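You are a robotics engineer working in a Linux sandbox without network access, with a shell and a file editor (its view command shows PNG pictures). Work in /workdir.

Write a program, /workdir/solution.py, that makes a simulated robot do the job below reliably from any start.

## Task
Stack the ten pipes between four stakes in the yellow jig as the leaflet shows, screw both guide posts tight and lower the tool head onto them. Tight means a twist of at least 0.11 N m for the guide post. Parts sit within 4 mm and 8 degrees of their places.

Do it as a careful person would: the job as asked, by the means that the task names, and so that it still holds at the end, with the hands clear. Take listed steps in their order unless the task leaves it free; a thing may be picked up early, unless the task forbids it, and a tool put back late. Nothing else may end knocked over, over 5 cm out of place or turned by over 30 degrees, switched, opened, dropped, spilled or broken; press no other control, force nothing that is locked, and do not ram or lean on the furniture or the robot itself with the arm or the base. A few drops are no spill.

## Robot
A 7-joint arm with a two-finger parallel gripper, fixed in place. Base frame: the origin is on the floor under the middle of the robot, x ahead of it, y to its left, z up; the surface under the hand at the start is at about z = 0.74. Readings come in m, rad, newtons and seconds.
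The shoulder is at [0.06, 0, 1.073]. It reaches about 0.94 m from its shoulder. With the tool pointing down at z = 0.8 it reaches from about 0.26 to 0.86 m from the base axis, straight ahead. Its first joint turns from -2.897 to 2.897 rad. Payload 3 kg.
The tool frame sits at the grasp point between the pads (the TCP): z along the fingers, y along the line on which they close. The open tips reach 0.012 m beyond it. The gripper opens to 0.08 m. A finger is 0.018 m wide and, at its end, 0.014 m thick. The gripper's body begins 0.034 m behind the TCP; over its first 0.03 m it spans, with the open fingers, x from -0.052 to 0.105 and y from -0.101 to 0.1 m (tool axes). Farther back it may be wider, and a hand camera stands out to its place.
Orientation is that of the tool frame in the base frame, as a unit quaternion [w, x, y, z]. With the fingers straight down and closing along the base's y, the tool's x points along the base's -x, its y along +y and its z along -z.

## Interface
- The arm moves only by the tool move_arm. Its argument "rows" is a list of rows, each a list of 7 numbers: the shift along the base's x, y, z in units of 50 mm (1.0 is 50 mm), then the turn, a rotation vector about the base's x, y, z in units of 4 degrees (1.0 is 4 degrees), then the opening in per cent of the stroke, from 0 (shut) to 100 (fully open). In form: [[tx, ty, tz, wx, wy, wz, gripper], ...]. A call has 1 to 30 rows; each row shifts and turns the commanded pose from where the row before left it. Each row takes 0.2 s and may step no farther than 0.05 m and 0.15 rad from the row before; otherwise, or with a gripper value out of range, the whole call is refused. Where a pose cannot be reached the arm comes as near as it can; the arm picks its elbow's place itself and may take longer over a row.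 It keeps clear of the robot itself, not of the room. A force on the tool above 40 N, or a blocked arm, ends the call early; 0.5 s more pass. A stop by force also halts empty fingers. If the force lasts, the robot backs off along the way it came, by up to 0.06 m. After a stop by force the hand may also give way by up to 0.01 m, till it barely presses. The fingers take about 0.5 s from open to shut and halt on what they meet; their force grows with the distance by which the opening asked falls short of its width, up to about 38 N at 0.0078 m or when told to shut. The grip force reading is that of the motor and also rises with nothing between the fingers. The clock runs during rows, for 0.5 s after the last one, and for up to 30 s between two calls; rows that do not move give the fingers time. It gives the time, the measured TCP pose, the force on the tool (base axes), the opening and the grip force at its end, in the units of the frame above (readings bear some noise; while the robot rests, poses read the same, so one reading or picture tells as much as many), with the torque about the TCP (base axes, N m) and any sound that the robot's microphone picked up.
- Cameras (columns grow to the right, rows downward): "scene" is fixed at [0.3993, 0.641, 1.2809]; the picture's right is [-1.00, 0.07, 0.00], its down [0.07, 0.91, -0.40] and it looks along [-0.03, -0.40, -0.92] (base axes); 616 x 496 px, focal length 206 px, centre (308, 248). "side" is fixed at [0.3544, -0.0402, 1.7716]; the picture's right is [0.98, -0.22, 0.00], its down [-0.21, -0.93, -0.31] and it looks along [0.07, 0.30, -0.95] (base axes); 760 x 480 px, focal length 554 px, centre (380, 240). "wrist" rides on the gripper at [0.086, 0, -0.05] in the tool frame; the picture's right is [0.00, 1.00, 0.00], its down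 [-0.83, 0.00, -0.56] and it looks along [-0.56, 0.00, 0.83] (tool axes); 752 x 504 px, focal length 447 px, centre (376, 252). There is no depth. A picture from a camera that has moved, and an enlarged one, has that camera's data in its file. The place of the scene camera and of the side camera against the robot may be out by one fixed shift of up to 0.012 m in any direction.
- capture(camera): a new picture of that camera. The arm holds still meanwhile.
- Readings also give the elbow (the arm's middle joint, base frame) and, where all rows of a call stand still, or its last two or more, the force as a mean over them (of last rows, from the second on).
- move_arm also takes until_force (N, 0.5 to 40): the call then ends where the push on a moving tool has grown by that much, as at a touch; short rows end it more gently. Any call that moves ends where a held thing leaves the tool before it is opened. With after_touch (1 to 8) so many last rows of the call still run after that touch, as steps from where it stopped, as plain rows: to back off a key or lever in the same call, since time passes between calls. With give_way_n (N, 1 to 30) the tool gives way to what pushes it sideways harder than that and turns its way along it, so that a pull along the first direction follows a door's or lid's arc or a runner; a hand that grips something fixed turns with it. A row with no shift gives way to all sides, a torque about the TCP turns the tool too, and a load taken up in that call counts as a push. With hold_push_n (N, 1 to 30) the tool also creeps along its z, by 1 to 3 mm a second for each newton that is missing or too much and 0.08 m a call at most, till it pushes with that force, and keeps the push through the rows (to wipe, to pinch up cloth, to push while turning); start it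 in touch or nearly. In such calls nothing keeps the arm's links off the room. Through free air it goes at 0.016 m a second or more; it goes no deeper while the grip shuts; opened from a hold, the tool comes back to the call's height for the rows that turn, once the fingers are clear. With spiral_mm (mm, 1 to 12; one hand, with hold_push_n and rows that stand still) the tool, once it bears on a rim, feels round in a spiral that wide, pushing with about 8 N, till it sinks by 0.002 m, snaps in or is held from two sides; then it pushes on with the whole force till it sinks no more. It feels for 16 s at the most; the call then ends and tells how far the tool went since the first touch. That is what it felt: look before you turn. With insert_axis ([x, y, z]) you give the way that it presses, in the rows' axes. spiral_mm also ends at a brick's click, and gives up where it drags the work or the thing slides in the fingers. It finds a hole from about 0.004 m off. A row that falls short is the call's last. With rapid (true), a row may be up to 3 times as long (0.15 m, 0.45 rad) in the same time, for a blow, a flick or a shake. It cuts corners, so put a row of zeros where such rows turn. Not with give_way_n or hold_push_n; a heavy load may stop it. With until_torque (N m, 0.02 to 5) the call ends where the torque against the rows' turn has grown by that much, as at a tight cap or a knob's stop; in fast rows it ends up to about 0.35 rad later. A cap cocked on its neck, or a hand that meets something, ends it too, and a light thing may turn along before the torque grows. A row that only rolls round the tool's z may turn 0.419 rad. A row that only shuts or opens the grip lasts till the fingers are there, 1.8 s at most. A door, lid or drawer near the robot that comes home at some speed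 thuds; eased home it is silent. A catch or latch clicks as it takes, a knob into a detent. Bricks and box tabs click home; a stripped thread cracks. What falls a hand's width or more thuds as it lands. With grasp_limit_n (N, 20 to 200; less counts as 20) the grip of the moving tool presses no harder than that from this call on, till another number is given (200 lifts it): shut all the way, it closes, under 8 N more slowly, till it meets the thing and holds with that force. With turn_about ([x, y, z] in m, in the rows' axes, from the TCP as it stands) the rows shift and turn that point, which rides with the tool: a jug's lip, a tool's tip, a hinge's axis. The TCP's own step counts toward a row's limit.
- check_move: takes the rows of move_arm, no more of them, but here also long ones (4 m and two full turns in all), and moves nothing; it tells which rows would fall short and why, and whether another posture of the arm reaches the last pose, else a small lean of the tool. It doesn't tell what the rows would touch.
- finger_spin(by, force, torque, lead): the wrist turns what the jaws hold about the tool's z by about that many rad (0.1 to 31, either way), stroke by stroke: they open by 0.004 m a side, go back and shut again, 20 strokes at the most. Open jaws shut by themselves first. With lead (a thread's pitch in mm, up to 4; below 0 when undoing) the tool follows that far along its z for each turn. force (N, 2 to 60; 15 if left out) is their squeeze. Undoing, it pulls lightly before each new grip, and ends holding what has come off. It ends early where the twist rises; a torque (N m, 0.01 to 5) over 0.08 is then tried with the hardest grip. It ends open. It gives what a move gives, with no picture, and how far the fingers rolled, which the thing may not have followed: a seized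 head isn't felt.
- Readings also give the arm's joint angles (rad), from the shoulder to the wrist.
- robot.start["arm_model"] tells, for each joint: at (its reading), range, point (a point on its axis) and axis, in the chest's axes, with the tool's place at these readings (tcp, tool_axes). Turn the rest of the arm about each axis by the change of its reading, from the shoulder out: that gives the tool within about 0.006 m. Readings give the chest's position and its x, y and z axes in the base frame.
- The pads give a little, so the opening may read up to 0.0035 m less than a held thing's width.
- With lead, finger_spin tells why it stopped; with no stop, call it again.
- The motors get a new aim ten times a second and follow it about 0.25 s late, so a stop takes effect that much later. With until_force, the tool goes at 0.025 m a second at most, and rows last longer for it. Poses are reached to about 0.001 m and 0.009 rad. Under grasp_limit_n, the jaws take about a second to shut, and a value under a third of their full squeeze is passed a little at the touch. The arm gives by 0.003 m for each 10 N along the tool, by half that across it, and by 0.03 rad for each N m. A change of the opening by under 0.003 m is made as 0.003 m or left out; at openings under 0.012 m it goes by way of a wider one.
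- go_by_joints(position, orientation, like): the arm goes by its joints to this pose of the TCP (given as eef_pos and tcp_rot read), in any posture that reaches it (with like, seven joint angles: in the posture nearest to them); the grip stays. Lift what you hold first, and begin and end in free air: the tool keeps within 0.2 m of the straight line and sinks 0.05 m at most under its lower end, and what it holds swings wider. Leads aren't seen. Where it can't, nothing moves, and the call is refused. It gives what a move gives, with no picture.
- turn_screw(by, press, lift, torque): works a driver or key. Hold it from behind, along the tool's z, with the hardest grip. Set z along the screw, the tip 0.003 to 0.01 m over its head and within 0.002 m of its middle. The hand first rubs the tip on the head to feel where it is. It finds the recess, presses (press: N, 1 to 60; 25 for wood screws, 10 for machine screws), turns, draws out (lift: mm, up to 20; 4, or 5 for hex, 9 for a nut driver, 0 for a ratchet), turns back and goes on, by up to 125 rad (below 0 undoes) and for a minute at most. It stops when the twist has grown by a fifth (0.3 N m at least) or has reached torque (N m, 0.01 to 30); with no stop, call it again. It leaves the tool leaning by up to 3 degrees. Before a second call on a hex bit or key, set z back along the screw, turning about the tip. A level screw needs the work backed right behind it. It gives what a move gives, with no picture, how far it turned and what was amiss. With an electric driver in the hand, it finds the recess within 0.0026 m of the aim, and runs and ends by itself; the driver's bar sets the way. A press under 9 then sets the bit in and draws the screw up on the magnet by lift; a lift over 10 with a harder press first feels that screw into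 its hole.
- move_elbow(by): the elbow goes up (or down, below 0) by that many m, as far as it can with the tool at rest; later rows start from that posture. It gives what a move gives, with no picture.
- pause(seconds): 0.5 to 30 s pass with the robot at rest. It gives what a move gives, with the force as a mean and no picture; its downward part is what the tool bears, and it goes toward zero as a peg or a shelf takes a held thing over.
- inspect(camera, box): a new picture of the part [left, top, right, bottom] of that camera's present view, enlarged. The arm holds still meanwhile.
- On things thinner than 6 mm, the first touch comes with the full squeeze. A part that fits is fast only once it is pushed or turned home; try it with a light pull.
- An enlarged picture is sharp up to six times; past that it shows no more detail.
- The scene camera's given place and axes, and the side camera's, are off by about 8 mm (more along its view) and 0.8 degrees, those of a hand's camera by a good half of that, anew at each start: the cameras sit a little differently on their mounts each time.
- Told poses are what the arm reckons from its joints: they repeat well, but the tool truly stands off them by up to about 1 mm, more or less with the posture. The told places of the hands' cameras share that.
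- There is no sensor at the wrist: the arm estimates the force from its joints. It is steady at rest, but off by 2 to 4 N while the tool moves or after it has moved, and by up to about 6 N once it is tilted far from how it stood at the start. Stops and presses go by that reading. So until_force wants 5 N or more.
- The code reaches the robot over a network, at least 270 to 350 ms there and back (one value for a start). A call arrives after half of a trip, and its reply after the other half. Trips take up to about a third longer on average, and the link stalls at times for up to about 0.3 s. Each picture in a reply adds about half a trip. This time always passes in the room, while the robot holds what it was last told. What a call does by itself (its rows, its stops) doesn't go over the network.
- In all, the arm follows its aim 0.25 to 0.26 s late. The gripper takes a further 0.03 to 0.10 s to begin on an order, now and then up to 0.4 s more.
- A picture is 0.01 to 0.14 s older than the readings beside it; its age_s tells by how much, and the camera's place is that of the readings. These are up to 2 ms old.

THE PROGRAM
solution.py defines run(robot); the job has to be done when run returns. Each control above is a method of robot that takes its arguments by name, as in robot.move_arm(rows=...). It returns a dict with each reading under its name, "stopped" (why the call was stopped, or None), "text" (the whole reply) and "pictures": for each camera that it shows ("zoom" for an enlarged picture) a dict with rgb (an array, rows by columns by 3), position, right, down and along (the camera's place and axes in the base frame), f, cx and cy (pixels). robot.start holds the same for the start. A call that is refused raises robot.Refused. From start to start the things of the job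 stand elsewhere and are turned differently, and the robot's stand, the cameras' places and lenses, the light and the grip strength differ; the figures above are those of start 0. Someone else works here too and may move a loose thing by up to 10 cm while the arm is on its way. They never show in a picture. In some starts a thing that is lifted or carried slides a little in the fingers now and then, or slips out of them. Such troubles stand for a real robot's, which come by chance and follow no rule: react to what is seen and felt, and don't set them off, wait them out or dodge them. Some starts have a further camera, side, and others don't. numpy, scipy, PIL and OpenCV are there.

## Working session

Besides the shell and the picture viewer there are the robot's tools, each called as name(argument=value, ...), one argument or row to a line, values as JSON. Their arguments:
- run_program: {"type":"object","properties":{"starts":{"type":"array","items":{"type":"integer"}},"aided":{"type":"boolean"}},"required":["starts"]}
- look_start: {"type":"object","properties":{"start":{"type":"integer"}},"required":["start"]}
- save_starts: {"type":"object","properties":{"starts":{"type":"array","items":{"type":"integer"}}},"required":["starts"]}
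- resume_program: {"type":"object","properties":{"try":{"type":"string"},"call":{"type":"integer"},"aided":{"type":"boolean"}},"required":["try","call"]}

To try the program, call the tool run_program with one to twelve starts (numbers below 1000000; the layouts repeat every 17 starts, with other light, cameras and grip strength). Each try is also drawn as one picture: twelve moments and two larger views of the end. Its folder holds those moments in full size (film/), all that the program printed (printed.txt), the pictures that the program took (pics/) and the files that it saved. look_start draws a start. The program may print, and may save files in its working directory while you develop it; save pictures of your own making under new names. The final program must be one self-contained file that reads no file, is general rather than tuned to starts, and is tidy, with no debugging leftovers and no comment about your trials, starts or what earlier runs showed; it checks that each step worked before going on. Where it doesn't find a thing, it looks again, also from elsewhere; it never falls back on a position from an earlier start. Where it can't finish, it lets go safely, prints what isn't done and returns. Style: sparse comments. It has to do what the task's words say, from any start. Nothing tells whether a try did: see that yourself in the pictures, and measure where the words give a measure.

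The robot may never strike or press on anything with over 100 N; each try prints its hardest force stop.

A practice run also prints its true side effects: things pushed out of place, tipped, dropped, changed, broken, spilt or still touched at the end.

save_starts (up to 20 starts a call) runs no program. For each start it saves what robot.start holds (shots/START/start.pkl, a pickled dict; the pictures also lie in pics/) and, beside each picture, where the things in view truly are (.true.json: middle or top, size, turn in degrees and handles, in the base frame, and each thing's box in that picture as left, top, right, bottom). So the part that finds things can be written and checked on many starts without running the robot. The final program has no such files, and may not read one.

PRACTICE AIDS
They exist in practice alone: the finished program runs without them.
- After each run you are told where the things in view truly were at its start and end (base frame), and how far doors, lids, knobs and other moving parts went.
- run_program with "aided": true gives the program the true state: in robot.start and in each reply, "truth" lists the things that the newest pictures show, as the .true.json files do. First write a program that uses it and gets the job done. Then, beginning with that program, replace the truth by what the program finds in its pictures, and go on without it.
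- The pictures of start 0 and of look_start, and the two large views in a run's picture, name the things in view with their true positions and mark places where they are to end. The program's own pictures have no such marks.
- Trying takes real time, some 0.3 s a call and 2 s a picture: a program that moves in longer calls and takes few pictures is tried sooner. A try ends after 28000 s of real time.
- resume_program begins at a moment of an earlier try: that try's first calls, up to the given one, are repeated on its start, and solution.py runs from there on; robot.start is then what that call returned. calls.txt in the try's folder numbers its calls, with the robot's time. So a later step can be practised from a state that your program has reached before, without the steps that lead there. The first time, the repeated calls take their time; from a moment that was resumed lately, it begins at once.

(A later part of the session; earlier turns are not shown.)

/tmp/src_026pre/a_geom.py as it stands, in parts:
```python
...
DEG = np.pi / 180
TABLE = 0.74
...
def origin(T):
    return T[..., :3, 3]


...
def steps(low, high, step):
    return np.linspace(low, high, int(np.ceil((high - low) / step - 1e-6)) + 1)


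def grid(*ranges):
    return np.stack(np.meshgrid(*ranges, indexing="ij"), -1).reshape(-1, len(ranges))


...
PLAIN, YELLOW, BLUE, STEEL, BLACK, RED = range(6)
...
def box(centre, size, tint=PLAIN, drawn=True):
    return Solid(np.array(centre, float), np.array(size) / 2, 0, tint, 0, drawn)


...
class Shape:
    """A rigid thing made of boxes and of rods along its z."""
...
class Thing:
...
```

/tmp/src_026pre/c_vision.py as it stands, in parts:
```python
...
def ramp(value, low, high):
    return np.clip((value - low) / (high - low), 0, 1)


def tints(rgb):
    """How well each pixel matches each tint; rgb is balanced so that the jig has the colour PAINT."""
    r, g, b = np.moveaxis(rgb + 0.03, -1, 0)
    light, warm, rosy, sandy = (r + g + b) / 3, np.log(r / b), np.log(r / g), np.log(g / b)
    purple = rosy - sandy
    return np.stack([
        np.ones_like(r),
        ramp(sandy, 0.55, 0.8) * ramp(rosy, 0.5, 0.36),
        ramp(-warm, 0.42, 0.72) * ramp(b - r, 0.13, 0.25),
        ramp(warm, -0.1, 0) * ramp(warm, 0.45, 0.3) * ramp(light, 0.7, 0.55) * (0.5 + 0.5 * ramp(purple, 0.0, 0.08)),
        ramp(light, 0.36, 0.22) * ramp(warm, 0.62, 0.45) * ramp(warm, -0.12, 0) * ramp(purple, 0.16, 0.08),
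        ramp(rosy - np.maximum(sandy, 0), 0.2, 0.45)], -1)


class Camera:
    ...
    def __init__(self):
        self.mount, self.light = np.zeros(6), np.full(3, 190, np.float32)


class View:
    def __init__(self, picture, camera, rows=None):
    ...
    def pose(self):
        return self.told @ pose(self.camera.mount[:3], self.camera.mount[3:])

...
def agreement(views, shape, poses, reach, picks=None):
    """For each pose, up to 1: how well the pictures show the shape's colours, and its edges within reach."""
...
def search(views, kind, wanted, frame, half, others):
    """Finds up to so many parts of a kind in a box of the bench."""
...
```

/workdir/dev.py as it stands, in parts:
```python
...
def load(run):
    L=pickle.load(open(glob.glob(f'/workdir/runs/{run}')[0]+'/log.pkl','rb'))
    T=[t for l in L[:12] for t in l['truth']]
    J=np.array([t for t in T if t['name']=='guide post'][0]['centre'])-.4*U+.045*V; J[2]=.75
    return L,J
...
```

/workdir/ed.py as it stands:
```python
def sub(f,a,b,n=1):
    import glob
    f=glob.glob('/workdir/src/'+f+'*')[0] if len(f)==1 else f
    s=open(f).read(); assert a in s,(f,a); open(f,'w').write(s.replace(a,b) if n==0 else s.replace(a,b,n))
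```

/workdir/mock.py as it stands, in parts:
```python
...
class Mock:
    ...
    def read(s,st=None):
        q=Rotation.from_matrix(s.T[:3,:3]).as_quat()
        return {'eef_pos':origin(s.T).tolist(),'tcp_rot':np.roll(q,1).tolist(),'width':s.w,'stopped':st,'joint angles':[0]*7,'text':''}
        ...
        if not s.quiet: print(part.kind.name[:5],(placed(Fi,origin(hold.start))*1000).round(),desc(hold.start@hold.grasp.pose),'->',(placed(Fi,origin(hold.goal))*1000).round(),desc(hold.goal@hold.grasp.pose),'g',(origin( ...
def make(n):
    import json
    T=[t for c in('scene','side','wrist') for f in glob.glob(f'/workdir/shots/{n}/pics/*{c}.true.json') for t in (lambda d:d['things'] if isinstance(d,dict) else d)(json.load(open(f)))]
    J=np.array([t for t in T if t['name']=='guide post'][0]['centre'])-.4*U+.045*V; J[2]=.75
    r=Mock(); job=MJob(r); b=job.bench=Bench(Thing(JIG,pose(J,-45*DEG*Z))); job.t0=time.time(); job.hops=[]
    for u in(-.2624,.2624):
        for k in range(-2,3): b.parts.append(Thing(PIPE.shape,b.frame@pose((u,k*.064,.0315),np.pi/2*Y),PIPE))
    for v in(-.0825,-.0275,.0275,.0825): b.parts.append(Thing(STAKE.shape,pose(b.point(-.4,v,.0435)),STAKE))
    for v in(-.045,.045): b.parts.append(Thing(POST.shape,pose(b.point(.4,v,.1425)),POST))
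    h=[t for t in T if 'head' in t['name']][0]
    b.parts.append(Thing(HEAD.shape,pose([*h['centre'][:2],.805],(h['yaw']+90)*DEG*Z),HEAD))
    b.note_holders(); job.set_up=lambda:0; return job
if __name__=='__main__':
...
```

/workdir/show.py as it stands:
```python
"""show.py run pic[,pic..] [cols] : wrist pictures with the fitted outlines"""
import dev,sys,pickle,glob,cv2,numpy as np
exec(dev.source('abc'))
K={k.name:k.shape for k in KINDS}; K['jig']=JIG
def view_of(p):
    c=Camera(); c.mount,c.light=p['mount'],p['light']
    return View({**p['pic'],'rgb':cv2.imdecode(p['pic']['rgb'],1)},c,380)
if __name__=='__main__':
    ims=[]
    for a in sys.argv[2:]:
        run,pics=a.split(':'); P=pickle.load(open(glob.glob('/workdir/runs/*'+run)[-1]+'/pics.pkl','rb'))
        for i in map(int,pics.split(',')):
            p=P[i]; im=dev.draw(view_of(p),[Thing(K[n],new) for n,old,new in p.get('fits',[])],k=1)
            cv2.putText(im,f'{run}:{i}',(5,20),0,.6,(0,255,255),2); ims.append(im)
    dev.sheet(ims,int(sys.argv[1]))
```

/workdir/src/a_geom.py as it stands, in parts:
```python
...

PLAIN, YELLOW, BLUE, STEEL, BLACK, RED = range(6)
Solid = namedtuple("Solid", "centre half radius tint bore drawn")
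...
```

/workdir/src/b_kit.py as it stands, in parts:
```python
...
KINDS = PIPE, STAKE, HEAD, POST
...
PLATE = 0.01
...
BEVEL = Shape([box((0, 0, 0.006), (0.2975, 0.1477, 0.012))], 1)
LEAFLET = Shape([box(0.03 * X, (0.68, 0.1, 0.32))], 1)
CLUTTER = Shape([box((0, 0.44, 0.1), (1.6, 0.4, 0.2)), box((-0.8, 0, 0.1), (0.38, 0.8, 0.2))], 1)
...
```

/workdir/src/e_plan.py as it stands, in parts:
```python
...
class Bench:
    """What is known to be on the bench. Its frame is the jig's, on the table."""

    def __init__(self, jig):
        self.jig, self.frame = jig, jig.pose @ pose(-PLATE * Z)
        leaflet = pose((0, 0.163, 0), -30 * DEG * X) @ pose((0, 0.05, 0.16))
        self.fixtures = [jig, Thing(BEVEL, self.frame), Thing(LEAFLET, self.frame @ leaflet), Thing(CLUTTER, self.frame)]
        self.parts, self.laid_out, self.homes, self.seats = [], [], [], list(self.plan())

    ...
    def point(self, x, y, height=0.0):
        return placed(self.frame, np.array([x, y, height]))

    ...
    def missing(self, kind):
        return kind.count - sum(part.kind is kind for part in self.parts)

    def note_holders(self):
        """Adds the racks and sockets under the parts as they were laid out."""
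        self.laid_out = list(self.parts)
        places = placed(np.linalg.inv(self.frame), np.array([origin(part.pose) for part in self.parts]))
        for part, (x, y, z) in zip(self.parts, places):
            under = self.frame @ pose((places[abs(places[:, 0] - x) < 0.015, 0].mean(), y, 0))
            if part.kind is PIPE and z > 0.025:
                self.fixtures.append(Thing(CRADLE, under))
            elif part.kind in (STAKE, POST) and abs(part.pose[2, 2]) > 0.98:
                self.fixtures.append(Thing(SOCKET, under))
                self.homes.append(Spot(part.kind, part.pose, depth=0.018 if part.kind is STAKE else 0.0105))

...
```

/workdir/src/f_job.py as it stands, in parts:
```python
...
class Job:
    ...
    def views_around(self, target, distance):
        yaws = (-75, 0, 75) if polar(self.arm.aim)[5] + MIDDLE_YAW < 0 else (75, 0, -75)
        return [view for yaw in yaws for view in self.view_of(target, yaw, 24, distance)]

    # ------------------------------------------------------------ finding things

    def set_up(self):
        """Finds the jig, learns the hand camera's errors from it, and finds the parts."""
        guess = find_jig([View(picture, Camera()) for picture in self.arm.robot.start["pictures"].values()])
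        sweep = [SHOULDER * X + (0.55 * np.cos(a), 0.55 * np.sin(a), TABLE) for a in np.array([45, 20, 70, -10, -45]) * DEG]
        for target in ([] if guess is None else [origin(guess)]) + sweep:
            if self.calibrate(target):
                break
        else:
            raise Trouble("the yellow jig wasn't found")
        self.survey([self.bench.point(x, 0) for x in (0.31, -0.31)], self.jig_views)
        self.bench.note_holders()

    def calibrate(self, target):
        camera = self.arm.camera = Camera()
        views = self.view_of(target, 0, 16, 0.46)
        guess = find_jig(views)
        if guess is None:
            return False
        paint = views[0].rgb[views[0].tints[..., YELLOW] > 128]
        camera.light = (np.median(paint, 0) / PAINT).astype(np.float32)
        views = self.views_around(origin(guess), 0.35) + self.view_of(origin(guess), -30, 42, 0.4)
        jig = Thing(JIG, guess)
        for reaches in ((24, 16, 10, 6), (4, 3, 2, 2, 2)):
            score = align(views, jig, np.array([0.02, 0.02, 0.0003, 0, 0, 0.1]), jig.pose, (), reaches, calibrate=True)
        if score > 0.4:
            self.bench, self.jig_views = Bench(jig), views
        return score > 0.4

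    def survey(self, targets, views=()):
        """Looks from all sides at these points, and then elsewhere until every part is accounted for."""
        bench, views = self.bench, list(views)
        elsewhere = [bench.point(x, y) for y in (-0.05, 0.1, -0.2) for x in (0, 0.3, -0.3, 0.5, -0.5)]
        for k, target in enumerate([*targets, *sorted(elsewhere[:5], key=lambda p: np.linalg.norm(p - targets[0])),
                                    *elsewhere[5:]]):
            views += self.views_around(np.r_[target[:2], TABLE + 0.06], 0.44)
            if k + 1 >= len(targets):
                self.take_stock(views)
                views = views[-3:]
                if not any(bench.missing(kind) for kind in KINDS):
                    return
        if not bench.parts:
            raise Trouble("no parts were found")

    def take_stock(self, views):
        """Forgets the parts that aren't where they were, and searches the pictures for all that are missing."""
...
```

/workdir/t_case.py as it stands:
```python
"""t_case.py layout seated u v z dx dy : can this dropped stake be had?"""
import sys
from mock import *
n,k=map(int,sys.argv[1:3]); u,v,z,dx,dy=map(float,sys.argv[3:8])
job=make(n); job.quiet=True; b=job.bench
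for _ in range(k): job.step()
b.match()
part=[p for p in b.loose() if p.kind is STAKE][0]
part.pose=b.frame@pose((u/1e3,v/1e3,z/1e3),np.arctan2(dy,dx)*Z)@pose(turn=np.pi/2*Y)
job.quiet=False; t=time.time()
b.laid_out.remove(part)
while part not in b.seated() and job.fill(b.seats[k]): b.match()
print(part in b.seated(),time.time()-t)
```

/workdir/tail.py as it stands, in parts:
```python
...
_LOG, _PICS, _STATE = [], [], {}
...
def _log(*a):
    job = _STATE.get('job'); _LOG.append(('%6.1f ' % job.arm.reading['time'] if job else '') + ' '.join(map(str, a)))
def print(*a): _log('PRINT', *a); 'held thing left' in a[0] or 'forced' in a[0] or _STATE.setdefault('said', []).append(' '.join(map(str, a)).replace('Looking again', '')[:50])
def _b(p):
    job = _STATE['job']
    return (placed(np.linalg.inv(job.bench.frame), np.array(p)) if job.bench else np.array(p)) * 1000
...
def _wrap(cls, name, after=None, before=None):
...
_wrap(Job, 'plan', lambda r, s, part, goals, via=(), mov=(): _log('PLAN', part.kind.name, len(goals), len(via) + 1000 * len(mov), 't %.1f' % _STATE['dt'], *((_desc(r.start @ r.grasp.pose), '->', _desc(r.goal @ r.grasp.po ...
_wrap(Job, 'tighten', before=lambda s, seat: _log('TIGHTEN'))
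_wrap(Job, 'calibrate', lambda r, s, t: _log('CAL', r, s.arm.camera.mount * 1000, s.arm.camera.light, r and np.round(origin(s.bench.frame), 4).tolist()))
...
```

View /workdir/v/a.png

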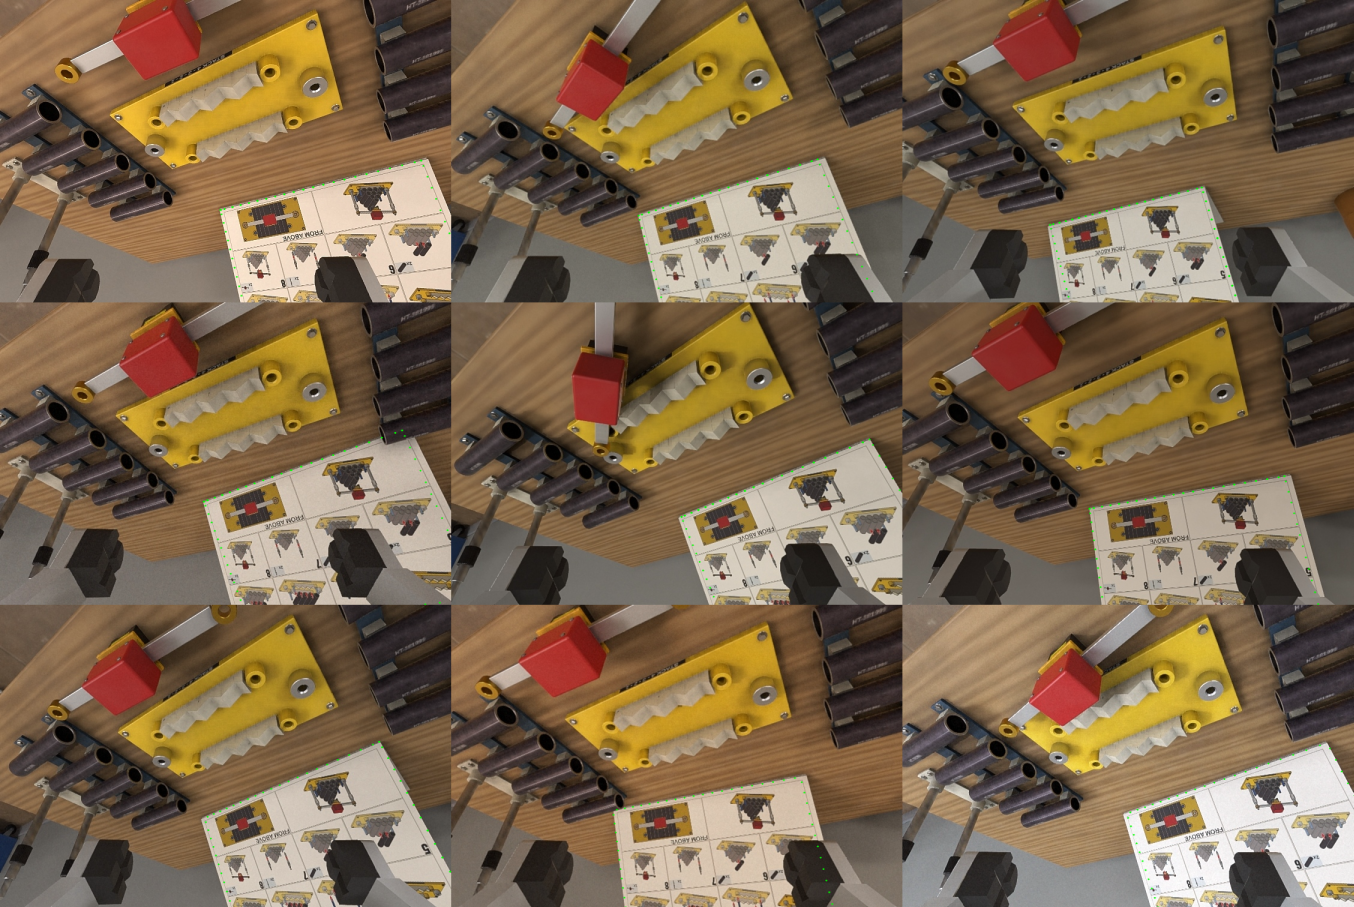

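```bash
cd /workdir && sed -i 's/^W,H,LEAN=.*/import os; W,H,LEAN=float(os.environ["W"]),.28,30/' t_leaf2.py && (W=.42 python t_leaf2.py 331 332 333 334 335 336 337 338 339 >/tmp/a.txt & W=.428 python t_leaf2.py 331 332 333 334 335 336 337 338 339 > /tmp/b.txt; wait; cat /tmp/a.txt /tmp/b.txt)
```

```text
331 8 0.55 0.63 [-55. 268.   4.] yaw -1.4 lean 32.4 t1.1
332 9 0.65 0.69 [ 58. 234.   5.] yaw -4.0 lean 32.6 t1.1
333 10 0.57 0.61 [137. 277.   2.] yaw 4.9 lean 30.1 t1.1
334 11 0.56 0.66 [-38. 191.   3.] yaw 7.4 lean 30.0 t1.1
335 12 0.56 0.65 [-13. 261.   3.] yaw 5.0 lean 32.3 t1.1
336 13 0.64 0.71 [  9. 243.   5.] yaw -9.1 lean 32.5 t1.2
337 14 0.71 0.71 [ 30. 215.   4.] yaw 5.2 lean 30.2 t1.2
338 15 0.67 0.70 [ 56. 219.   5.] yaw -8.1 lean 31.1 t1.2
339 16 0.63 0.66 [-43. 240.   4.] yaw 5.0 lean 32.9 t1.2
331 8 0.55 0.56 [-51. 267.   5.] yaw -1.4 lean 32.7 t1.1
332 9 0.54 0.62 [ 62. 234.   4.] yaw -4.1 lean 34.7 t1.1
333 10 0.63 0.59 [141. 274.   5.] yaw 4.8 lean 32.1 t1.1
334 11 0.64 0.56 [-34. 192.   2.] yaw 7.5 lean 29.7 t1.1
335 12 0.61 0.59 [-10. 261.   2.] yaw 5.0 lean 31.1 t1.1
336 13 0.60 0.58 [ 13. 243.   5.] yaw -9.0 lean 35.8 t1.2
337 14 0.66 0.66 [ 34. 215.   4.] yaw 5.1 lean 29.0 t1.2
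338 15 0.63 0.57 [ 59. 218.   5.] yaw -8.1 lean 34.2 t1.2
339 16 0.57 0.59 [-39. 240.   4.] yaw 4.9 lean 32.8 t1.1
```

```bash
cd /workdir && cat > /tmp/e2.py <<'E'
from ed import sub
sub('a','PLAIN, YELLOW, BLUE, STEEL, BLACK, RED = range(6)','PLAIN, YELLOW, BLUE, STEEL, BLACK, RED, WHITE = range(7)')
sub('b','LEAFLET = Shape([box(0.03 * X, (0.68, 0.1, 0.32))], 1)',
'''LEAFLET = Shape([box((0, 0, 0.1485), (0.42, 0.001, 0.297), WHITE)], 0.02)
LEAFLET_ROOM, BACKDROP = (Shape([box((0, 0.03, 0.15), (wide, 0.1, 0.34))], 1) for wide in (0.47, 0.8))''')
sub('c','''        ramp(rosy - np.maximum(sandy, 0), 0.2, 0.45)], -1)''','''        ramp(rosy - np.maximum(sandy, 0), 0.2, 0.45),
        ramp(b, 0.55, 0.75)], -1)''')
open('src/c_vision.py','a').write('''

def find_leaflet(views, frame):
    """The room to keep out of for the leaflet behind the jig; all that it could take up if it isn't seen."""
    lean, feet = pose(turn=-30 * DEG * X), grid(steps(-0.2, 0.2, 0.01), steps(0.15, 0.33, 0.01), [0])
    feet = (frame @ pose(feet[:, None], np.outer(steps(-15, 15, 3), DEG * Z))).reshape(-1, 4, 4)
    foot = feet[agreement(views, LEAFLET, feet @ lean, 0.01).argmax()]
    leaflet = Thing(LEAFLET, foot @ lean)
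    if align(views, leaflet, np.array([0.005, 0.005, 0, 0, 0, 0.03]), foot, reaches=(10, 6, 4)) > 0.4:
        return Thing(LEAFLET_ROOM, leaflet.pose)
    return Thing(BACKDROP, frame @ pose(0.186 * Y) @ lean)
''')
sub('e','''    def __init__(self, jig):
        self.jig, self.frame = jig, jig.pose @ pose(-PLATE * Z)
        leaflet = pose((0, 0.163, 0), -30 * DEG * X) @ pose((0, 0.05, 0.16))
        self.fixtures = [jig, Thing(BEVEL, self.frame), Thing(LEAFLET, self.frame @ leaflet), Thing(CLUTTER, self.frame)]
''','''    def __init__(self, jig, views):
        self.jig, self.frame = jig, jig.pose @ pose(-PLATE * Z)
        self.fixtures = [jig, Thing(BEVEL, self.frame), find_leaflet(views, self.frame), Thing(CLUTTER, self.frame)]
''')
sub('f','Bench(jig), views','Bench(jig, views), views')
E
PYTHONPATH=/workdir python /tmp/e2.py; cat > t_leaf3.py <<'E'
from show import *
import re,time
_al=align
def align(*a,**k):
    global sc; sc=_al(*a,**k); return sc
res=[]
for d in sorted(glob.glob('runs/0[12]*/pics.pkl'))[int(sys.argv[1])::2]:
    d=d[:-9]; run=d.split('start')[1]
    try:
        P=pickle.load(open(d+'/pics.pkl','rb')); o=eval(re.search(r'FRAME (.*)',open(d+'/log.txt').read())[1]); P[10]
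    except Exception: continue
    for p in P[:11]: p['mount'],p['light']=P[10]['mount'],P[10]['light']
    views=[view_of(p) for p in P[1:5]]
    frame=pose(o,-45*DEG*Z); t=time.time()
    th=find_leaflet(views,frame); L=np.linalg.inv(frame)@th.pose
    print('%2d'%(int(run)%17),run,'%.2f'%sc,(origin(L)*1e3).round()[:2],'yaw %.1f'%(np.arctan2(L[1,0],L[0,0])/DEG),'t%.1f'%(time.time()-t),flush=True)
E
export OMP_NUM_THREADS=1; (python t_leaf3.py 0 > /tmp/a.txt & python t_leaf3.py 1 > /tmp/b.txt; wait; cat /tmp/a.txt /tmp/b.txt | sort | awk '{k=$1; $1=""; $NF=""; a[k]=a[k] " |" $0} END {for (k in a) print k, a[k]}' | sort -n; tail -1 /tmp/a.txt)
```

```text
Traceback (most recent call last):
  File "/workdir/t_leaf3.py", line 16, in <module>
    print('%2d'%(int(run)%17),run,'%.2f'%sc,(origin(L)*1e3).round()[:2],'yaw %.1f'%(np.arctan2(L[1,0],L[0,0])/DEG),'t%.1f'%(time.time()-t),flush=True)
                                         ^^
NameError: name 'sc' is not defined
Traceback (most recent call last):
  File "/workdir/t_leaf3.py", line 16, in <module>
    print('%2d'%(int(run)%17),run,'%.2f'%sc,(origin(L)*1e3).round()[:2],'yaw %.1f'%(np.arctan2(L[1,0],L[0,0])/DEG),'t%.1f'%(time.time()-t),flush=True)
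                                         ^^
NameError: name 'sc' is not defined
```

```bash
cd /workdir && sed -i 's/^_al=align/import show; _al=align/; s/^res=\[\]/show.align=align/' t_leaf3.py
export OMP_NUM_THREADS=1; (python t_leaf3.py 0 > /tmp/a.txt & python t_leaf3.py 1 > /tmp/b.txt; wait; cat /tmp/a.txt /tmp/b.txt | sort | awk '{k=$1; $1=""; $2=""; $NF=""; a[k]=a[k] " |" $0} END {for (k in a) print k, a[k]}' | sort -n | sed 's/yaw//g; s/  */ /g'; tail -1 /tmp/a.txt)
```

```text
0 | 0.58 [ 45. 200.] -1.3 | 0.63 [ 10. 203.] -1.7 | 0.64 [ 34. 199.] -1.5 | 0.60 [ 35. 200.] -1.9 | 0.36 [ -0. 186.] 0.0 | 0.39 [ 0. 186.] 0.0 | 0.45 [ 76. 199.] -1.8 | 0.64 [ 8. 202.] -1.2 | 0.66 [ 8. 202.] -1.3 | 0.53 [ 58. 201.] -1.6 | 0.72 [ 11. 203.] -1.8 
1 | 0.71 [-28. 196.] -1.8 | 0.71 [-26. 196.] -2.1 | 0.70 [-23. 198.] -2.1 | 0.71 [-25. 197.] -1.9 | 0.66 [-25. 197.] -2.1 | 0.65 [-24. 197.] -2.5 
2 | 0.69 [115. 195.] 1.0 | 0.63 [113. 196.] 1.5 | 0.68 [115. 195.] 0.9 
3 | 0.65 [ 9. 250.] -11.2 | 0.49 [ 8. 250.] -11.9 
4 | 0.64 [ 25. 203.] 0.0 | 0.71 [ 25. 203.] -0.1 
5 | 0.61 [ 29. 190.] -4.0 | 0.43 [ 26. 188.] -3.7 | 0.74 [ 35. 188.] -3.6 
6 | 0.65 [ 36. 215.] -9.1 | 0.64 [ 36. 215.] -9.7 | 0.70 [ 34. 215.] -9.0 
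7 | 0.60 [ 41. 224.] 9.7 | 0.63 [ 41. 223.] 9.6 | 0.54 [ 49. 226.] 9.9 
8 | 0.64 [-58. 270.] -1.4 | 0.52 [-15. 269.] -2.1 | 0.54 [-58. 270.] -1.6 | 0.54 [-58. 270.] -1.7 | 0.61 [-57. 271.] -2.1 
9 | 0.60 [ 57. 238.] -4.8 | 0.61 [ 55. 238.] -4.0 | 0.59 [ 57. 238.] -4.5 | 0.61 [ 57. 238.] -4.6 | 0.68 [ 55. 236.] -4.4 
10 | 0.61 [137. 279.] 5.5 | 0.63 [139. 279.] 5.1 | 0.61 [137. 278.] 5.0 | 0.64 [138. 278.] 5.2 | 0.65 [140. 278.] 4.7 
11 | 0.70 [ 4. 197.] 7.3 | 0.48 [ 7. 196.] 7.3 | 0.45 [103. 211.] 7.6 | 0.54 [ -1. 197.] 7.4 | 0.60 [ 5. 197.] 7.1 
12 | 0.61 [-13. 266.] 4.8 | 0.62 [-15. 264.] 4.3 | 0.61 [-14. 265.] 4.8 | 0.61 [-13. 265.] 4.7 | 0.64 [-13. 265.] 4.7 | 0.66 [-17. 264.] 5.0 
13 | 0.67 [ 9. 249.] -9.1 | 0.12 [ 0. 186.] 0.0 | 0.65 [ 7. 249.] -9.0 | 0.67 [ 7. 249.] -9.0 | 0.68 [ 7. 248.] -8.8 | 0.60 [ 7. 246.] -9.0 | 0.63 [ 9. 249.] -9.2 | 0.66 [ 9. 248.] -9.5 
14 | 0.62 [ 27. 217.] 5.2 | 0.66 [ 28. 217.] 5.0 | 0.57 [ 28. 217.] 4.7 | 0.61 [ 29. 217.] 4.7 | 0.61 [ 29. 218.] 4.8 | 0.62 [ 27. 217.] 5.0 
15 | 0.69 [ 56. 221.] -8.2 | 0.65 [ 59. 223.] -8.4 | 0.67 [ 54. 221.] -7.9 | 0.64 [ 55. 222.] -7.6 | 0.66 [ 56. 222.] -7.8 | 0.55 [ 58. 221.] -8.8 
16 | 0.52 [-45. 243.] 4.1 | 0.42 [106. 256.] 4.5 | 0.47 [101. 256.] 4.4 | 0.61 [-43. 245.] 4.3 | 0.43 [100. 257.] 4.8 | 0.44 [101. 256.] 4.6 | 0.40 [107. 256.] 4.6 | 0.42 [100. 256.] 4.6 
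14 10010 0.62 [ 27. 217.] yaw 5.2 t0.6
```

```bash
cd /workdir && sed -i 's/P\[1:5\]/P[1:11]/' t_leaf3.py
export OMP_NUM_THREADS=1; (python t_leaf3.py 0 > /tmp/a.txt & python t_leaf3.py 1 > /tmp/b.txt; wait; cat /tmp/a.txt /tmp/b.txt | sort | awk '{k=$1; $1=""; $2=""; $NF=""; a[k]=a[k] " |" $0} END {for (k in a) print k, a[k]}' | sort -n | sed 's/yaw//g; s/  */ /g'; tail -1 /tmp/a.txt; sort -k3 -n /tmp/a.txt /tmp/b.txt | head -5)
```

```text
0 | 0.71 [ 8. 201.] -1.4 | 0.69 [ 10. 201.] -1.3 | 0.74 [ 9. 201.] -1.4 | 0.76 [ 11. 203.] -1.6 | 0.73 [ 11. 202.] -1.6 | 0.73 [ 12. 202.] -1.6 | 0.75 [ 12. 202.] -1.6 | 0.68 [ 7. 201.] -1.4 | 0.68 [ 8. 201.] -1.3 | 0.67 [ 10. 202.] -1.5 | 0.72 [ 10. 202.] -1.5 
1 | 0.72 [-27. 197.] -1.9 | 0.74 [-25. 196.] -2.0 | 0.70 [-24. 197.] -2.1 | 0.75 [-25. 196.] -2.0 | 0.73 [-24. 197.] -2.0 | 0.72 [-22. 197.] -2.2 
2 | 0.72 [115. 195.] 1.1 | 0.65 [113. 196.] 1.2 | 0.71 [116. 196.] 1.1 
3 | 0.69 [ 10. 250.] -11.4 | 0.69 [ 12. 250.] -11.5 
4 | 0.70 [ 27. 205.] 0.4 | 0.71 [ 27. 205.] 0.4 
5 | 0.69 [ 31. 189.] -3.8 | 0.72 [ 29. 190.] -3.8 | 0.72 [ 29. 191.] -3.9 
6 | 0.67 [ 38. 216.] -9.1 | 0.73 [ 40. 214.] -8.9 | 0.74 [ 37. 217.] -9.2 
7 | 0.67 [ 42. 224.] 9.8 | 0.70 [ 42. 223.] 9.7 | 0.70 [ 41. 223.] 9.7 
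8 | 0.67 [-56. 271.] -1.4 | 0.61 [-55. 271.] -1.6 | 0.63 [-55. 272.] -1.5 | 0.64 [-55. 272.] -1.4 | 0.63 [-54. 271.] -1.5 
9 | 0.67 [ 58. 237.] -4.5 | 0.70 [ 55. 237.] -4.4 | 0.67 [ 58. 237.] -4.2 | 0.68 [ 58. 237.] -4.2 | 0.69 [ 57. 237.] -4.3 
10 | 0.62 [137. 278.] 5.0 | 0.67 [139. 278.] 4.9 | 0.61 [137. 278.] 4.9 | 0.62 [138. 278.] 5.0 | 0.63 [141. 279.] 4.8 
11 | 0.65 [-37. 193.] 7.4 | 0.66 [-36. 193.] 7.4 | 0.67 [-38. 193.] 7.5 | 0.68 [-38. 193.] 7.5 | 0.70 [-35. 193.] 7.3 
12 | 0.65 [-13. 264.] 5.1 | 0.68 [-13. 264.] 5.0 | 0.68 [-13. 264.] 5.1 | 0.63 [-13. 264.] 5.0 | 0.65 [-13. 264.] 5.0 | 0.66 [-16. 264.] 5.2 
13 | 0.72 [ 9. 247.] -9.1 | 0.67 [ 10. 247.] -9.1 | 0.73 [ 5. 247.] -9.2 | 0.73 [ 6. 247.] -9.3 | 0.74 [ 5. 247.] -9.2 | 0.66 [ 9. 247.] -9.1 | 0.68 [ 9. 247.] -9.1 | 0.70 [ 11. 247.] -9.1 
14 | 0.70 [ 27. 217.] 5.2 | 0.74 [ 29. 217.] 5.4 | 0.71 [ 30. 218.] 5.0 | 0.68 [ 30. 218.] 5.2 | 0.70 [ 30. 218.] 5.2 | 0.73 [ 29. 217.] 5.4 
15 | 0.68 [ 58. 222.] -8.4 | 0.70 [ 58. 222.] -8.3 | 0.67 [ 56. 222.] -8.4 | 0.70 [ 56. 222.] -8.4 | 0.72 [ 57. 223.] -8.4 | 0.68 [ 63. 221.] -8.4 
16 | 0.71 [-42. 244.] 5.1 | 0.64 [-42. 245.] 5.2 | 0.68 [-41. 244.] 5.2 | 0.64 [-42. 244.] 5.0 | 0.67 [-43. 243.] 5.0 | 0.67 [-43. 244.] 5.1 | 0.67 [-43. 244.] 5.0 | 0.58 [-43. 244.] 4.8 
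14 10010 0.70 [ 27. 217.] yaw 5.2 t1.4
16 9009 0.58 [-43. 244.] yaw 4.8 t1.4
 8 314 0.61 [-55. 271.] yaw -1.6 t1.5
10 333 0.61 [137. 278.] yaw 4.9 t1.4
10 10006 0.62 [137. 278.] yaw 5.0 t1.4
10 333 0.62 [138. 278.] yaw 5.0 t1.4
```

```bash
cd /workdir && cat > /tmp/e3.py <<'E'
from ed import sub
sub('b','LEAFLET_ROOM, BACKDROP = (Shape([box((0, 0.03, 0.15), (wide, 0.1, 0.34))], 1) for wide in (0.47, 0.8))',
'''LEAFLET_ROOM, BACKDROP = (Shape([box((0, 0.054, 0.15), (wide, 0.12, 0.34))], 1) for wide in (0.45, 0.8))
LEAN = pose(turn=-30 * DEG * X)''')
s=open('src/c_vision.py').read()
s=s[:s.index('def find_leaflet')]+'''def find_leaflet(views, frame):
    """The pose of the leaflet that leans behind the jig, or None."""
    feet = grid(steps(-0.2, 0.2, 0.01), steps(0.15, 0.33, 0.01), [0])
    feet = (frame @ pose(feet[:, None], np.outer(steps(-15, 15, 3), DEG * Z))).reshape(-1, 4, 4)
    foot = feet[agreement(views, LEAFLET, feet @ LEAN, 0.01).argmax()]
    leaflet = Thing(LEAFLET, foot @ LEAN)
    score = align(views, leaflet, np.array([0.005, 0.005, 0, 0, 0, 0.03]), foot, reaches=(10, 6, 4))
    return leaflet.pose if score > 0.52 else None
'''
open('src/c_vision.py','w').write(s)
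sub('e','''    def __init__(self, jig, views):
        self.jig, self.frame = jig, jig.pose @ pose(-PLATE * Z)
        self.fixtures = [jig, Thing(BEVEL, self.frame), find_leaflet(views, self.frame), Thing(CLUTTER, self.frame)]
''','''    def __init__(self, jig):
        self.jig, self.frame = jig, jig.pose @ pose(-PLATE * Z)
        self.backdrop = Thing(BACKDROP, self.frame @ pose(0.17 * Y) @ LEAN)
        self.fixtures = [jig, Thing(BEVEL, self.frame), Thing(CLUTTER, self.frame), self.backdrop]
''')
sub('e','''    def note_holders(self):''','''    def note_leaflet(self, T):
        """Once the leaflet is found, the hand needn't keep out of all the room behind the jig."""
        if T is not None:
            self.backdrop.shape, self.backdrop.pose = LEAFLET_ROOM, T

    def note_holders(self):''')
sub('f','Bench(jig, views), views','Bench(jig), views')
sub('f','''        self.survey([self.bench.point(x, 0) for x in (0.31, -0.31)], self.jig_views)
''','''        views = self.jig_views + self.views_over([self.bench.point(x, 0) for x in (0.31, -0.31)])
        self.bench.note_leaflet(find_leaflet(views, self.bench.frame))
        self.survey([], views)
''')
sub('f','''        return [view for yaw in yaws for view in self.view_of(target, yaw, 24, distance)]
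''','''        return [view for yaw in yaws for view in self.view_of(target, yaw, 24, distance)]

    def views_over(self, points):
        return [view for x, y, _ in points for view in self.views_around(np.array([x, y, TABLE + 0.06]), 0.44)]
''')
s=open('src/f_job.py').read()
a=s.index('        bench, views = self.bench, list(views)'); b=s.index('        if not bench.parts:')
s=s[:a]+'''        bench, views = self.bench, [*views, *self.views_over(targets)]
        self.take_stock(views)
        for y in (-0.05, 0.1, -0.2):
            elsewhere = [bench.point(x, y) for x in (0, 0.3, -0.3, 0.5, -0.5)]
            for target in sorted(elsewhere, key=lambda point: np.linalg.norm(point - origin(self.arm.aim))):
                if not any(bench.missing(kind) for kind in KINDS):
                    return
                views = views[-3:] + self.views_over([target])
                self.take_stock(views)
'''+s[b:]
open('src/f_job.py','w').write(s)
sub('mock.py','    b.note_holders();','''    u,v,yaw=LEAF[int(n)]; b.note_leaflet(b.frame@pose((u/1e3,v/1e3,0),yaw*DEG*Z)@LEAN)
    b.note_holders();''')
sub('mock.py','def make(n):','''LEAF=[(10,201,-1.4),(-25,197,-2),(115,196,1.1),(11,250,-11.4),(27,205,.4),(30,190,-3.8),(38,216,-9),(42,223,9.7),(-55,271,-1.5),(58,237,-4.3),(138,278,5),(-37,193,7.4),(-13,264,5),(8,247,-9.1),(29,217,5.2),(58,222,-8.4),(-43,244,5)]
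def make(n):''')
sub('tail.py',"_wrap(Job, 'tighten'","_wrap(Bench, 'note_leaflet', lambda r, s, T: _log('LEAF', T is not None and _b(origin(T)).round()) or T is None and _STATE.setdefault('said', []).append('NO LEAF'))\n_wrap(Job, 'tighten'")
E
PYTHONPATH=/workdir python /tmp/e3.py; export OMP_NUM_THREADS=1 OPENBLAS_NUM_THREADS=1
(python mock.py 0 1 2 3 4 5 6 7 8 > /tmp/a.txt 2>&1 & python mock.py 9 10 11 12 13 14 15 16 > /tmp/b.txt 2>&1; wait; cat /tmp/a.txt /tmp/b.txt | paste - - ); python mock.py 11 | cut -c1-150
```

```text
layout 0 [0.477  0.3217 0.74  ]	17 280.40000000000003
layout 1 [0.548  0.3927 0.74  ]	17 279.40000000000003
layout 2 [0.407  0.3927 0.74  ]	17 279.8
layout 3 [0.548  0.3927 0.74  ]	17 279.6
layout 4 [0.513  0.3567 0.74  ]	17 279.6
layout 5 [0.513  0.4277 0.74  ]	17 279.0
layout 6 [0.477  0.3927 0.74  ]	17 279.0
layout 7 [0.513  0.4277 0.74  ]	17 278.0
layout 8 [0.442  0.4277 0.74  ]	17 279.2
layout 9 [0.548  0.3927 0.74  ]	17 279.8
layout 10 [0.407  0.4627 0.74  ]	17 278.40000000000003
layout 11 [0.477  0.4627 0.74  ]	17 278.0
layout 12 [0.583  0.4277 0.74  ]	18 291.40000000000003
layout 13 [0.477  0.4627 0.74  ]	17 278.0
layout 14 [0.548  0.3927 0.74  ]	17 279.6
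layout 15 [0.442  0.4277 0.74  ]	17 278.8
layout 16 [0.477  0.3927 0.74  ]	17 279.40000000000003
layout 11 [0.477  0.4627 0.74  ]
stake [-400.  -83.   43.] tilt  0 yaw    6 span 0.607 -> [83. 45. 49.] tilt  0 yaw   49 span 0.584 g [ 0.  0. 12.] rows 89 zmax 1.10 t0.1
stake [-400.  -27.   43.] tilt  0 yaw    9 span 0.651 -> [-83.  45.  49.] tilt  0 yaw   50 span 0.592 g [ 0.  0. 12.] rows 74 zmax 0.91 t0.1
stake [-400.   28.   43.] tilt  6 yaw   26 span 0.678 -> [ 83. -45.  49.] tilt  6 yaw   20 span 0.477 g [ 0.  0. 12.] rows 76 zmax 0.91 t0.1
stake [-400.   83.   43.] tilt 18 yaw   13 span 0.689 -> [-83. -45.  49.] tilt 18 yaw   64 span 0.483 g [ 0.  0. 12.] rows 76 zmax 0.91 t0.1
pipe [-262. -128.   31.] tilt  7 yaw   59 span 0.474 -> [58.  0. 50.] tilt  0 yaw    2 span 0.535 g [-4.  0. -4.] rows 69 zmax 0.89 t0.1
pipe [ 262. -128.   31.] tilt  7 yaw  115 span 0.448 -> [ 7.  0. 57.] tilt  0 yaw   -2 span 0.534 g [-4.  0. -4.] rows 80 zmax 0.89 t0.1
pipe [-262.  -64.   31.] tilt  7 yaw   62 span 0.529 -> [-31.   0.  57.] tilt  0 yaw   -6 span 0.537 g [-4.  0. -4.] rows 80 zmax 0.89 t0.1
pipe [262. -64.  31.] tilt  7 yaw  113 span 0.504 -> [-58.   0.  58.] tilt 27 yaw   -9 span 0.563 g [-4.  0. -4.] rows 88 zmax 0.89 t0.1
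pipe [-262.    0.   31.] tilt  7 yaw   65 span 0.585 -> [39.  0. 78.] tilt  0 yaw    1 span 0.532 g [-4.  0. -4.] rows 81 zmax 0.92 t0.1
pipe [262.   0.  31.] tilt  7 yaw  111 span 0.562 -> [-12.   0.  83.] tilt  0 yaw   -4 span 0.533 g [-4.  0. -4.] rows 82 zmax 0.92 t0.1
pipe [-262.   64.   31.] tilt  7 yaw   67 span 0.642 -> [-51.   0.  83.] tilt  0 yaw   -8 span 0.537 g [-4.  0. -4.] rows 82 zmax 0.92 t0.1
pipe [262.  64.  31.] tilt  7 yaw  109 span 0.621 -> [ 19.   0. 105.] tilt  0 yaw   -1 span 0.530 g [-4.  0. -4.] rows 81 zmax 0.95 t0.1
pipe [262. 128.  31.] tilt  7 yaw  107 span 0.681 -> [-31.   0. 111.] tilt  0 yaw   -6 span 0.533 g [-4.  0. -4.] rows 84 zmax 0.95 t0.0
pipe [-262.  128.   31.] tilt 26 yaw   69 span 0.655 -> [  0.   0. 133.] tilt  0 yaw   -3 span 0.531 g [-4.  0. -4.] rows 85 zmax 0.97 t0.1
guide [400. -45. 142.] tilt  0 yaw   48 span 0.599 -> [-124.    0.  155.] tilt  0 yaw   46 span 0.558 g [ 0.  0. 40.] rows 84 zmax 1.10 t0.0
guide [400.  45. 142.] tilt  0 yaw   44 span 0.676 -> [124.   0. 155.] tilt  0 yaw   38 span 0.545 g [ 0.  0. 40.] rows 72 zmax 1.03 t0.1
tool  [   4. -140.   65.] tilt  0 yaw   -2 span 0.399 -> [  0.   0. 222.] tilt  0 yaw   -3 span 0.544 g [0. 0. 6.] rows 57 zmax 1.05 t0.1
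17 278.0
```

```bash
cd /workdir && export OMP_NUM_THREADS=1 OPENBLAS_NUM_THREADS=1; python mock.py 12 | cut -c1-150 | head -8;  python mock.py 12 | cut -c1-150 | tail -7; (python t_case.py $((10009%17)) 3 -334 109 6 -0.22 -0.97; python t_case.py $((10009%17)) 3 -330 51 6 0.12 0.99) > /tmp/a.txt 2>&1 &
python t_case.py $((10005%17)) 3 -173 122 6 -0.76 -0.65 > /tmp/b.txt 2>&1; wait; cat /tmp/a.txt /tmp/b.txt | cut -c1-170
```

```text
layout 12 [0.583  0.4277 0.74  ]
tool  [  19. -115.   65.] tilt  0 yaw   50 span 0.479 -> [ -10. -155.   65.] tilt  0 yaw    6 span 0.436 g [0. 0. 6.] rows 72 zmax 1.10 t1.2
stake [-400.  -83.   43.] tilt  0 yaw   16 span 0.593 -> [83. 45. 49.] tilt  0 yaw   42 span 0.648 g [ 0.  0. 12.] rows 78 zmax 0.91 t0.1
stake [-400.  -27.   43.] tilt  0 yaw   18 span 0.641 -> [-83.  45.  49.] tilt  0 yaw   44 span 0.633 g [ 0.  0. 12.] rows 72 zmax 0.91 t0.1
stake [-400.   28.   43.] tilt  6 yaw   35 span 0.674 -> [ 83. -45.  49.] tilt  6 yaw   43 span 0.546 g [ 0.  0. 12.] rows 74 zmax 0.91 t0.1
stake [-400.   83.   43.] tilt 18 yaw    6 span 0.686 -> [-83. -45.  49.] tilt 18 yaw   74 span 0.531 g [ 0.  0. 12.] rows 76 zmax 0.91 t0.1
pipe [-262. -128.   31.] tilt  7 yaw   71 span 0.476 -> [58.  0. 50.] tilt  0 yaw   11 span 0.596 g [-4.  0. -4.] rows 69 zmax 0.89 t0.0
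pipe [ 262. -128.   31.] tilt  7 yaw  122 span 0.539 -> [ 7.  0. 57.] tilt  0 yaw    6 span 0.588 g [-4.  0. -4.] rows 80 zmax 0.89 t0.0
pipe [-262.   64.   31.] tilt  7 yaw   75 span 0.656 -> [ 19.   0. 105.] tilt  0 yaw    7 span 0.586 g [-4.  0. -4.] rows 81 zmax 0.95 t0.1
pipe [-262.  128.   31.] tilt 22 yaw   77 span 0.678 -> [-31.   0. 111.] tilt  0 yaw    3 span 0.581 g [-4.  0. -4.] rows 84 zmax 0.95 t0.1
pipe [262. 128.  31.] tilt 30 yaw  113 span 0.710 -> [  0.   0. 133.] tilt  0 yaw    6 span 0.584 g [-4.  0. -4.] rows 85 zmax 0.97 t0.2
guide [400. -45. 142.] tilt  6 yaw   37 span 0.679 -> [-124.    0.  155.] tilt  6 yaw   40 span 0.574 g [ 0.  0. 40.] rows 85 zmax 1.10 t0.0
guide [400.  45. 142.] tilt 25 yaw    3 span 0.689 -> [124.   0. 155.] tilt 25 yaw   46 span 0.557 g [ 0.  0. 40.] rows 75 zmax 1.03 t0.1
tool  [ -10. -155.   65.] tilt  0 yaw    6 span 0.436 -> [  0.   0. 222.] tilt  0 yaw    6 span 0.596 g [0. 0. 6.] rows 59 zmax 1.05 t0.1
18 291.40000000000003
pipe [-262.  128.   31.] tilt  7 yaw   69 span 0.700 -> [ 25. 125.  17.] tilt  0 yaw   90 span 0.667 g [-4.  0. -4.] rows 71 zmax 0.92 t8.0
False 18.279168844223022
pipe [-262.   64.   31.] tilt  0 yaw   67 span 0.663 -> [-430. -155.   17.] tilt  7 yaw   46 span 0.560 g [-4.  0. -4.] rows 64 zmax 0.88 t9.2
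pipe [-262.    0.   31.] tilt  7 yaw   65 span 0.628 -> [ 25. 125.  17.] tilt  0 yaw   90 span 0.667 g [-4.  0. -4.] rows 58 zmax 0.87 t13.8
pipe [-262.  128.   31.] tilt 15 yaw   69 span 0.679 -> [ 480. -115.   17.] tilt  7 yaw   42 span 0.580 g [-4.  0. -4.] rows 97 zmax 1.00 t13.1
stake [-330.   51.    6.] tilt  0 yaw   54 span 0.689 -> [-500.  -35.    6.] tilt  7 yaw   47 span 0.702 g [-10.  -7.   0.] rows 91 zmax 0.94 t7.3
stake [-500.  -35.    6.] tilt 35 yaw  137 span 0.642 -> [-83. -45.  49.] tilt 55 yaw  -42 span 0.447 g [-10.   0.  20.] rows 121 zmax 0.94 t1.1
True 45.26536822319031
stake [-173.  122.    6.] tilt  0 yaw  124 span 0.686 -> [-500.  -75.    6.] tilt  0 yaw  -39 span 0.603 g [ 7.  0. 22.] rows 101 zmax 0.92 t4.7
stake [-500.  -75.    6.] tilt 48 yaw  140 span 0.546 -> [-83. -45.  49.] tilt 42 yaw  -54 span 0.441 g [-10.   0.  28.] rows 147 zmax 0.95 t1.3
True 6.408247232437134
```

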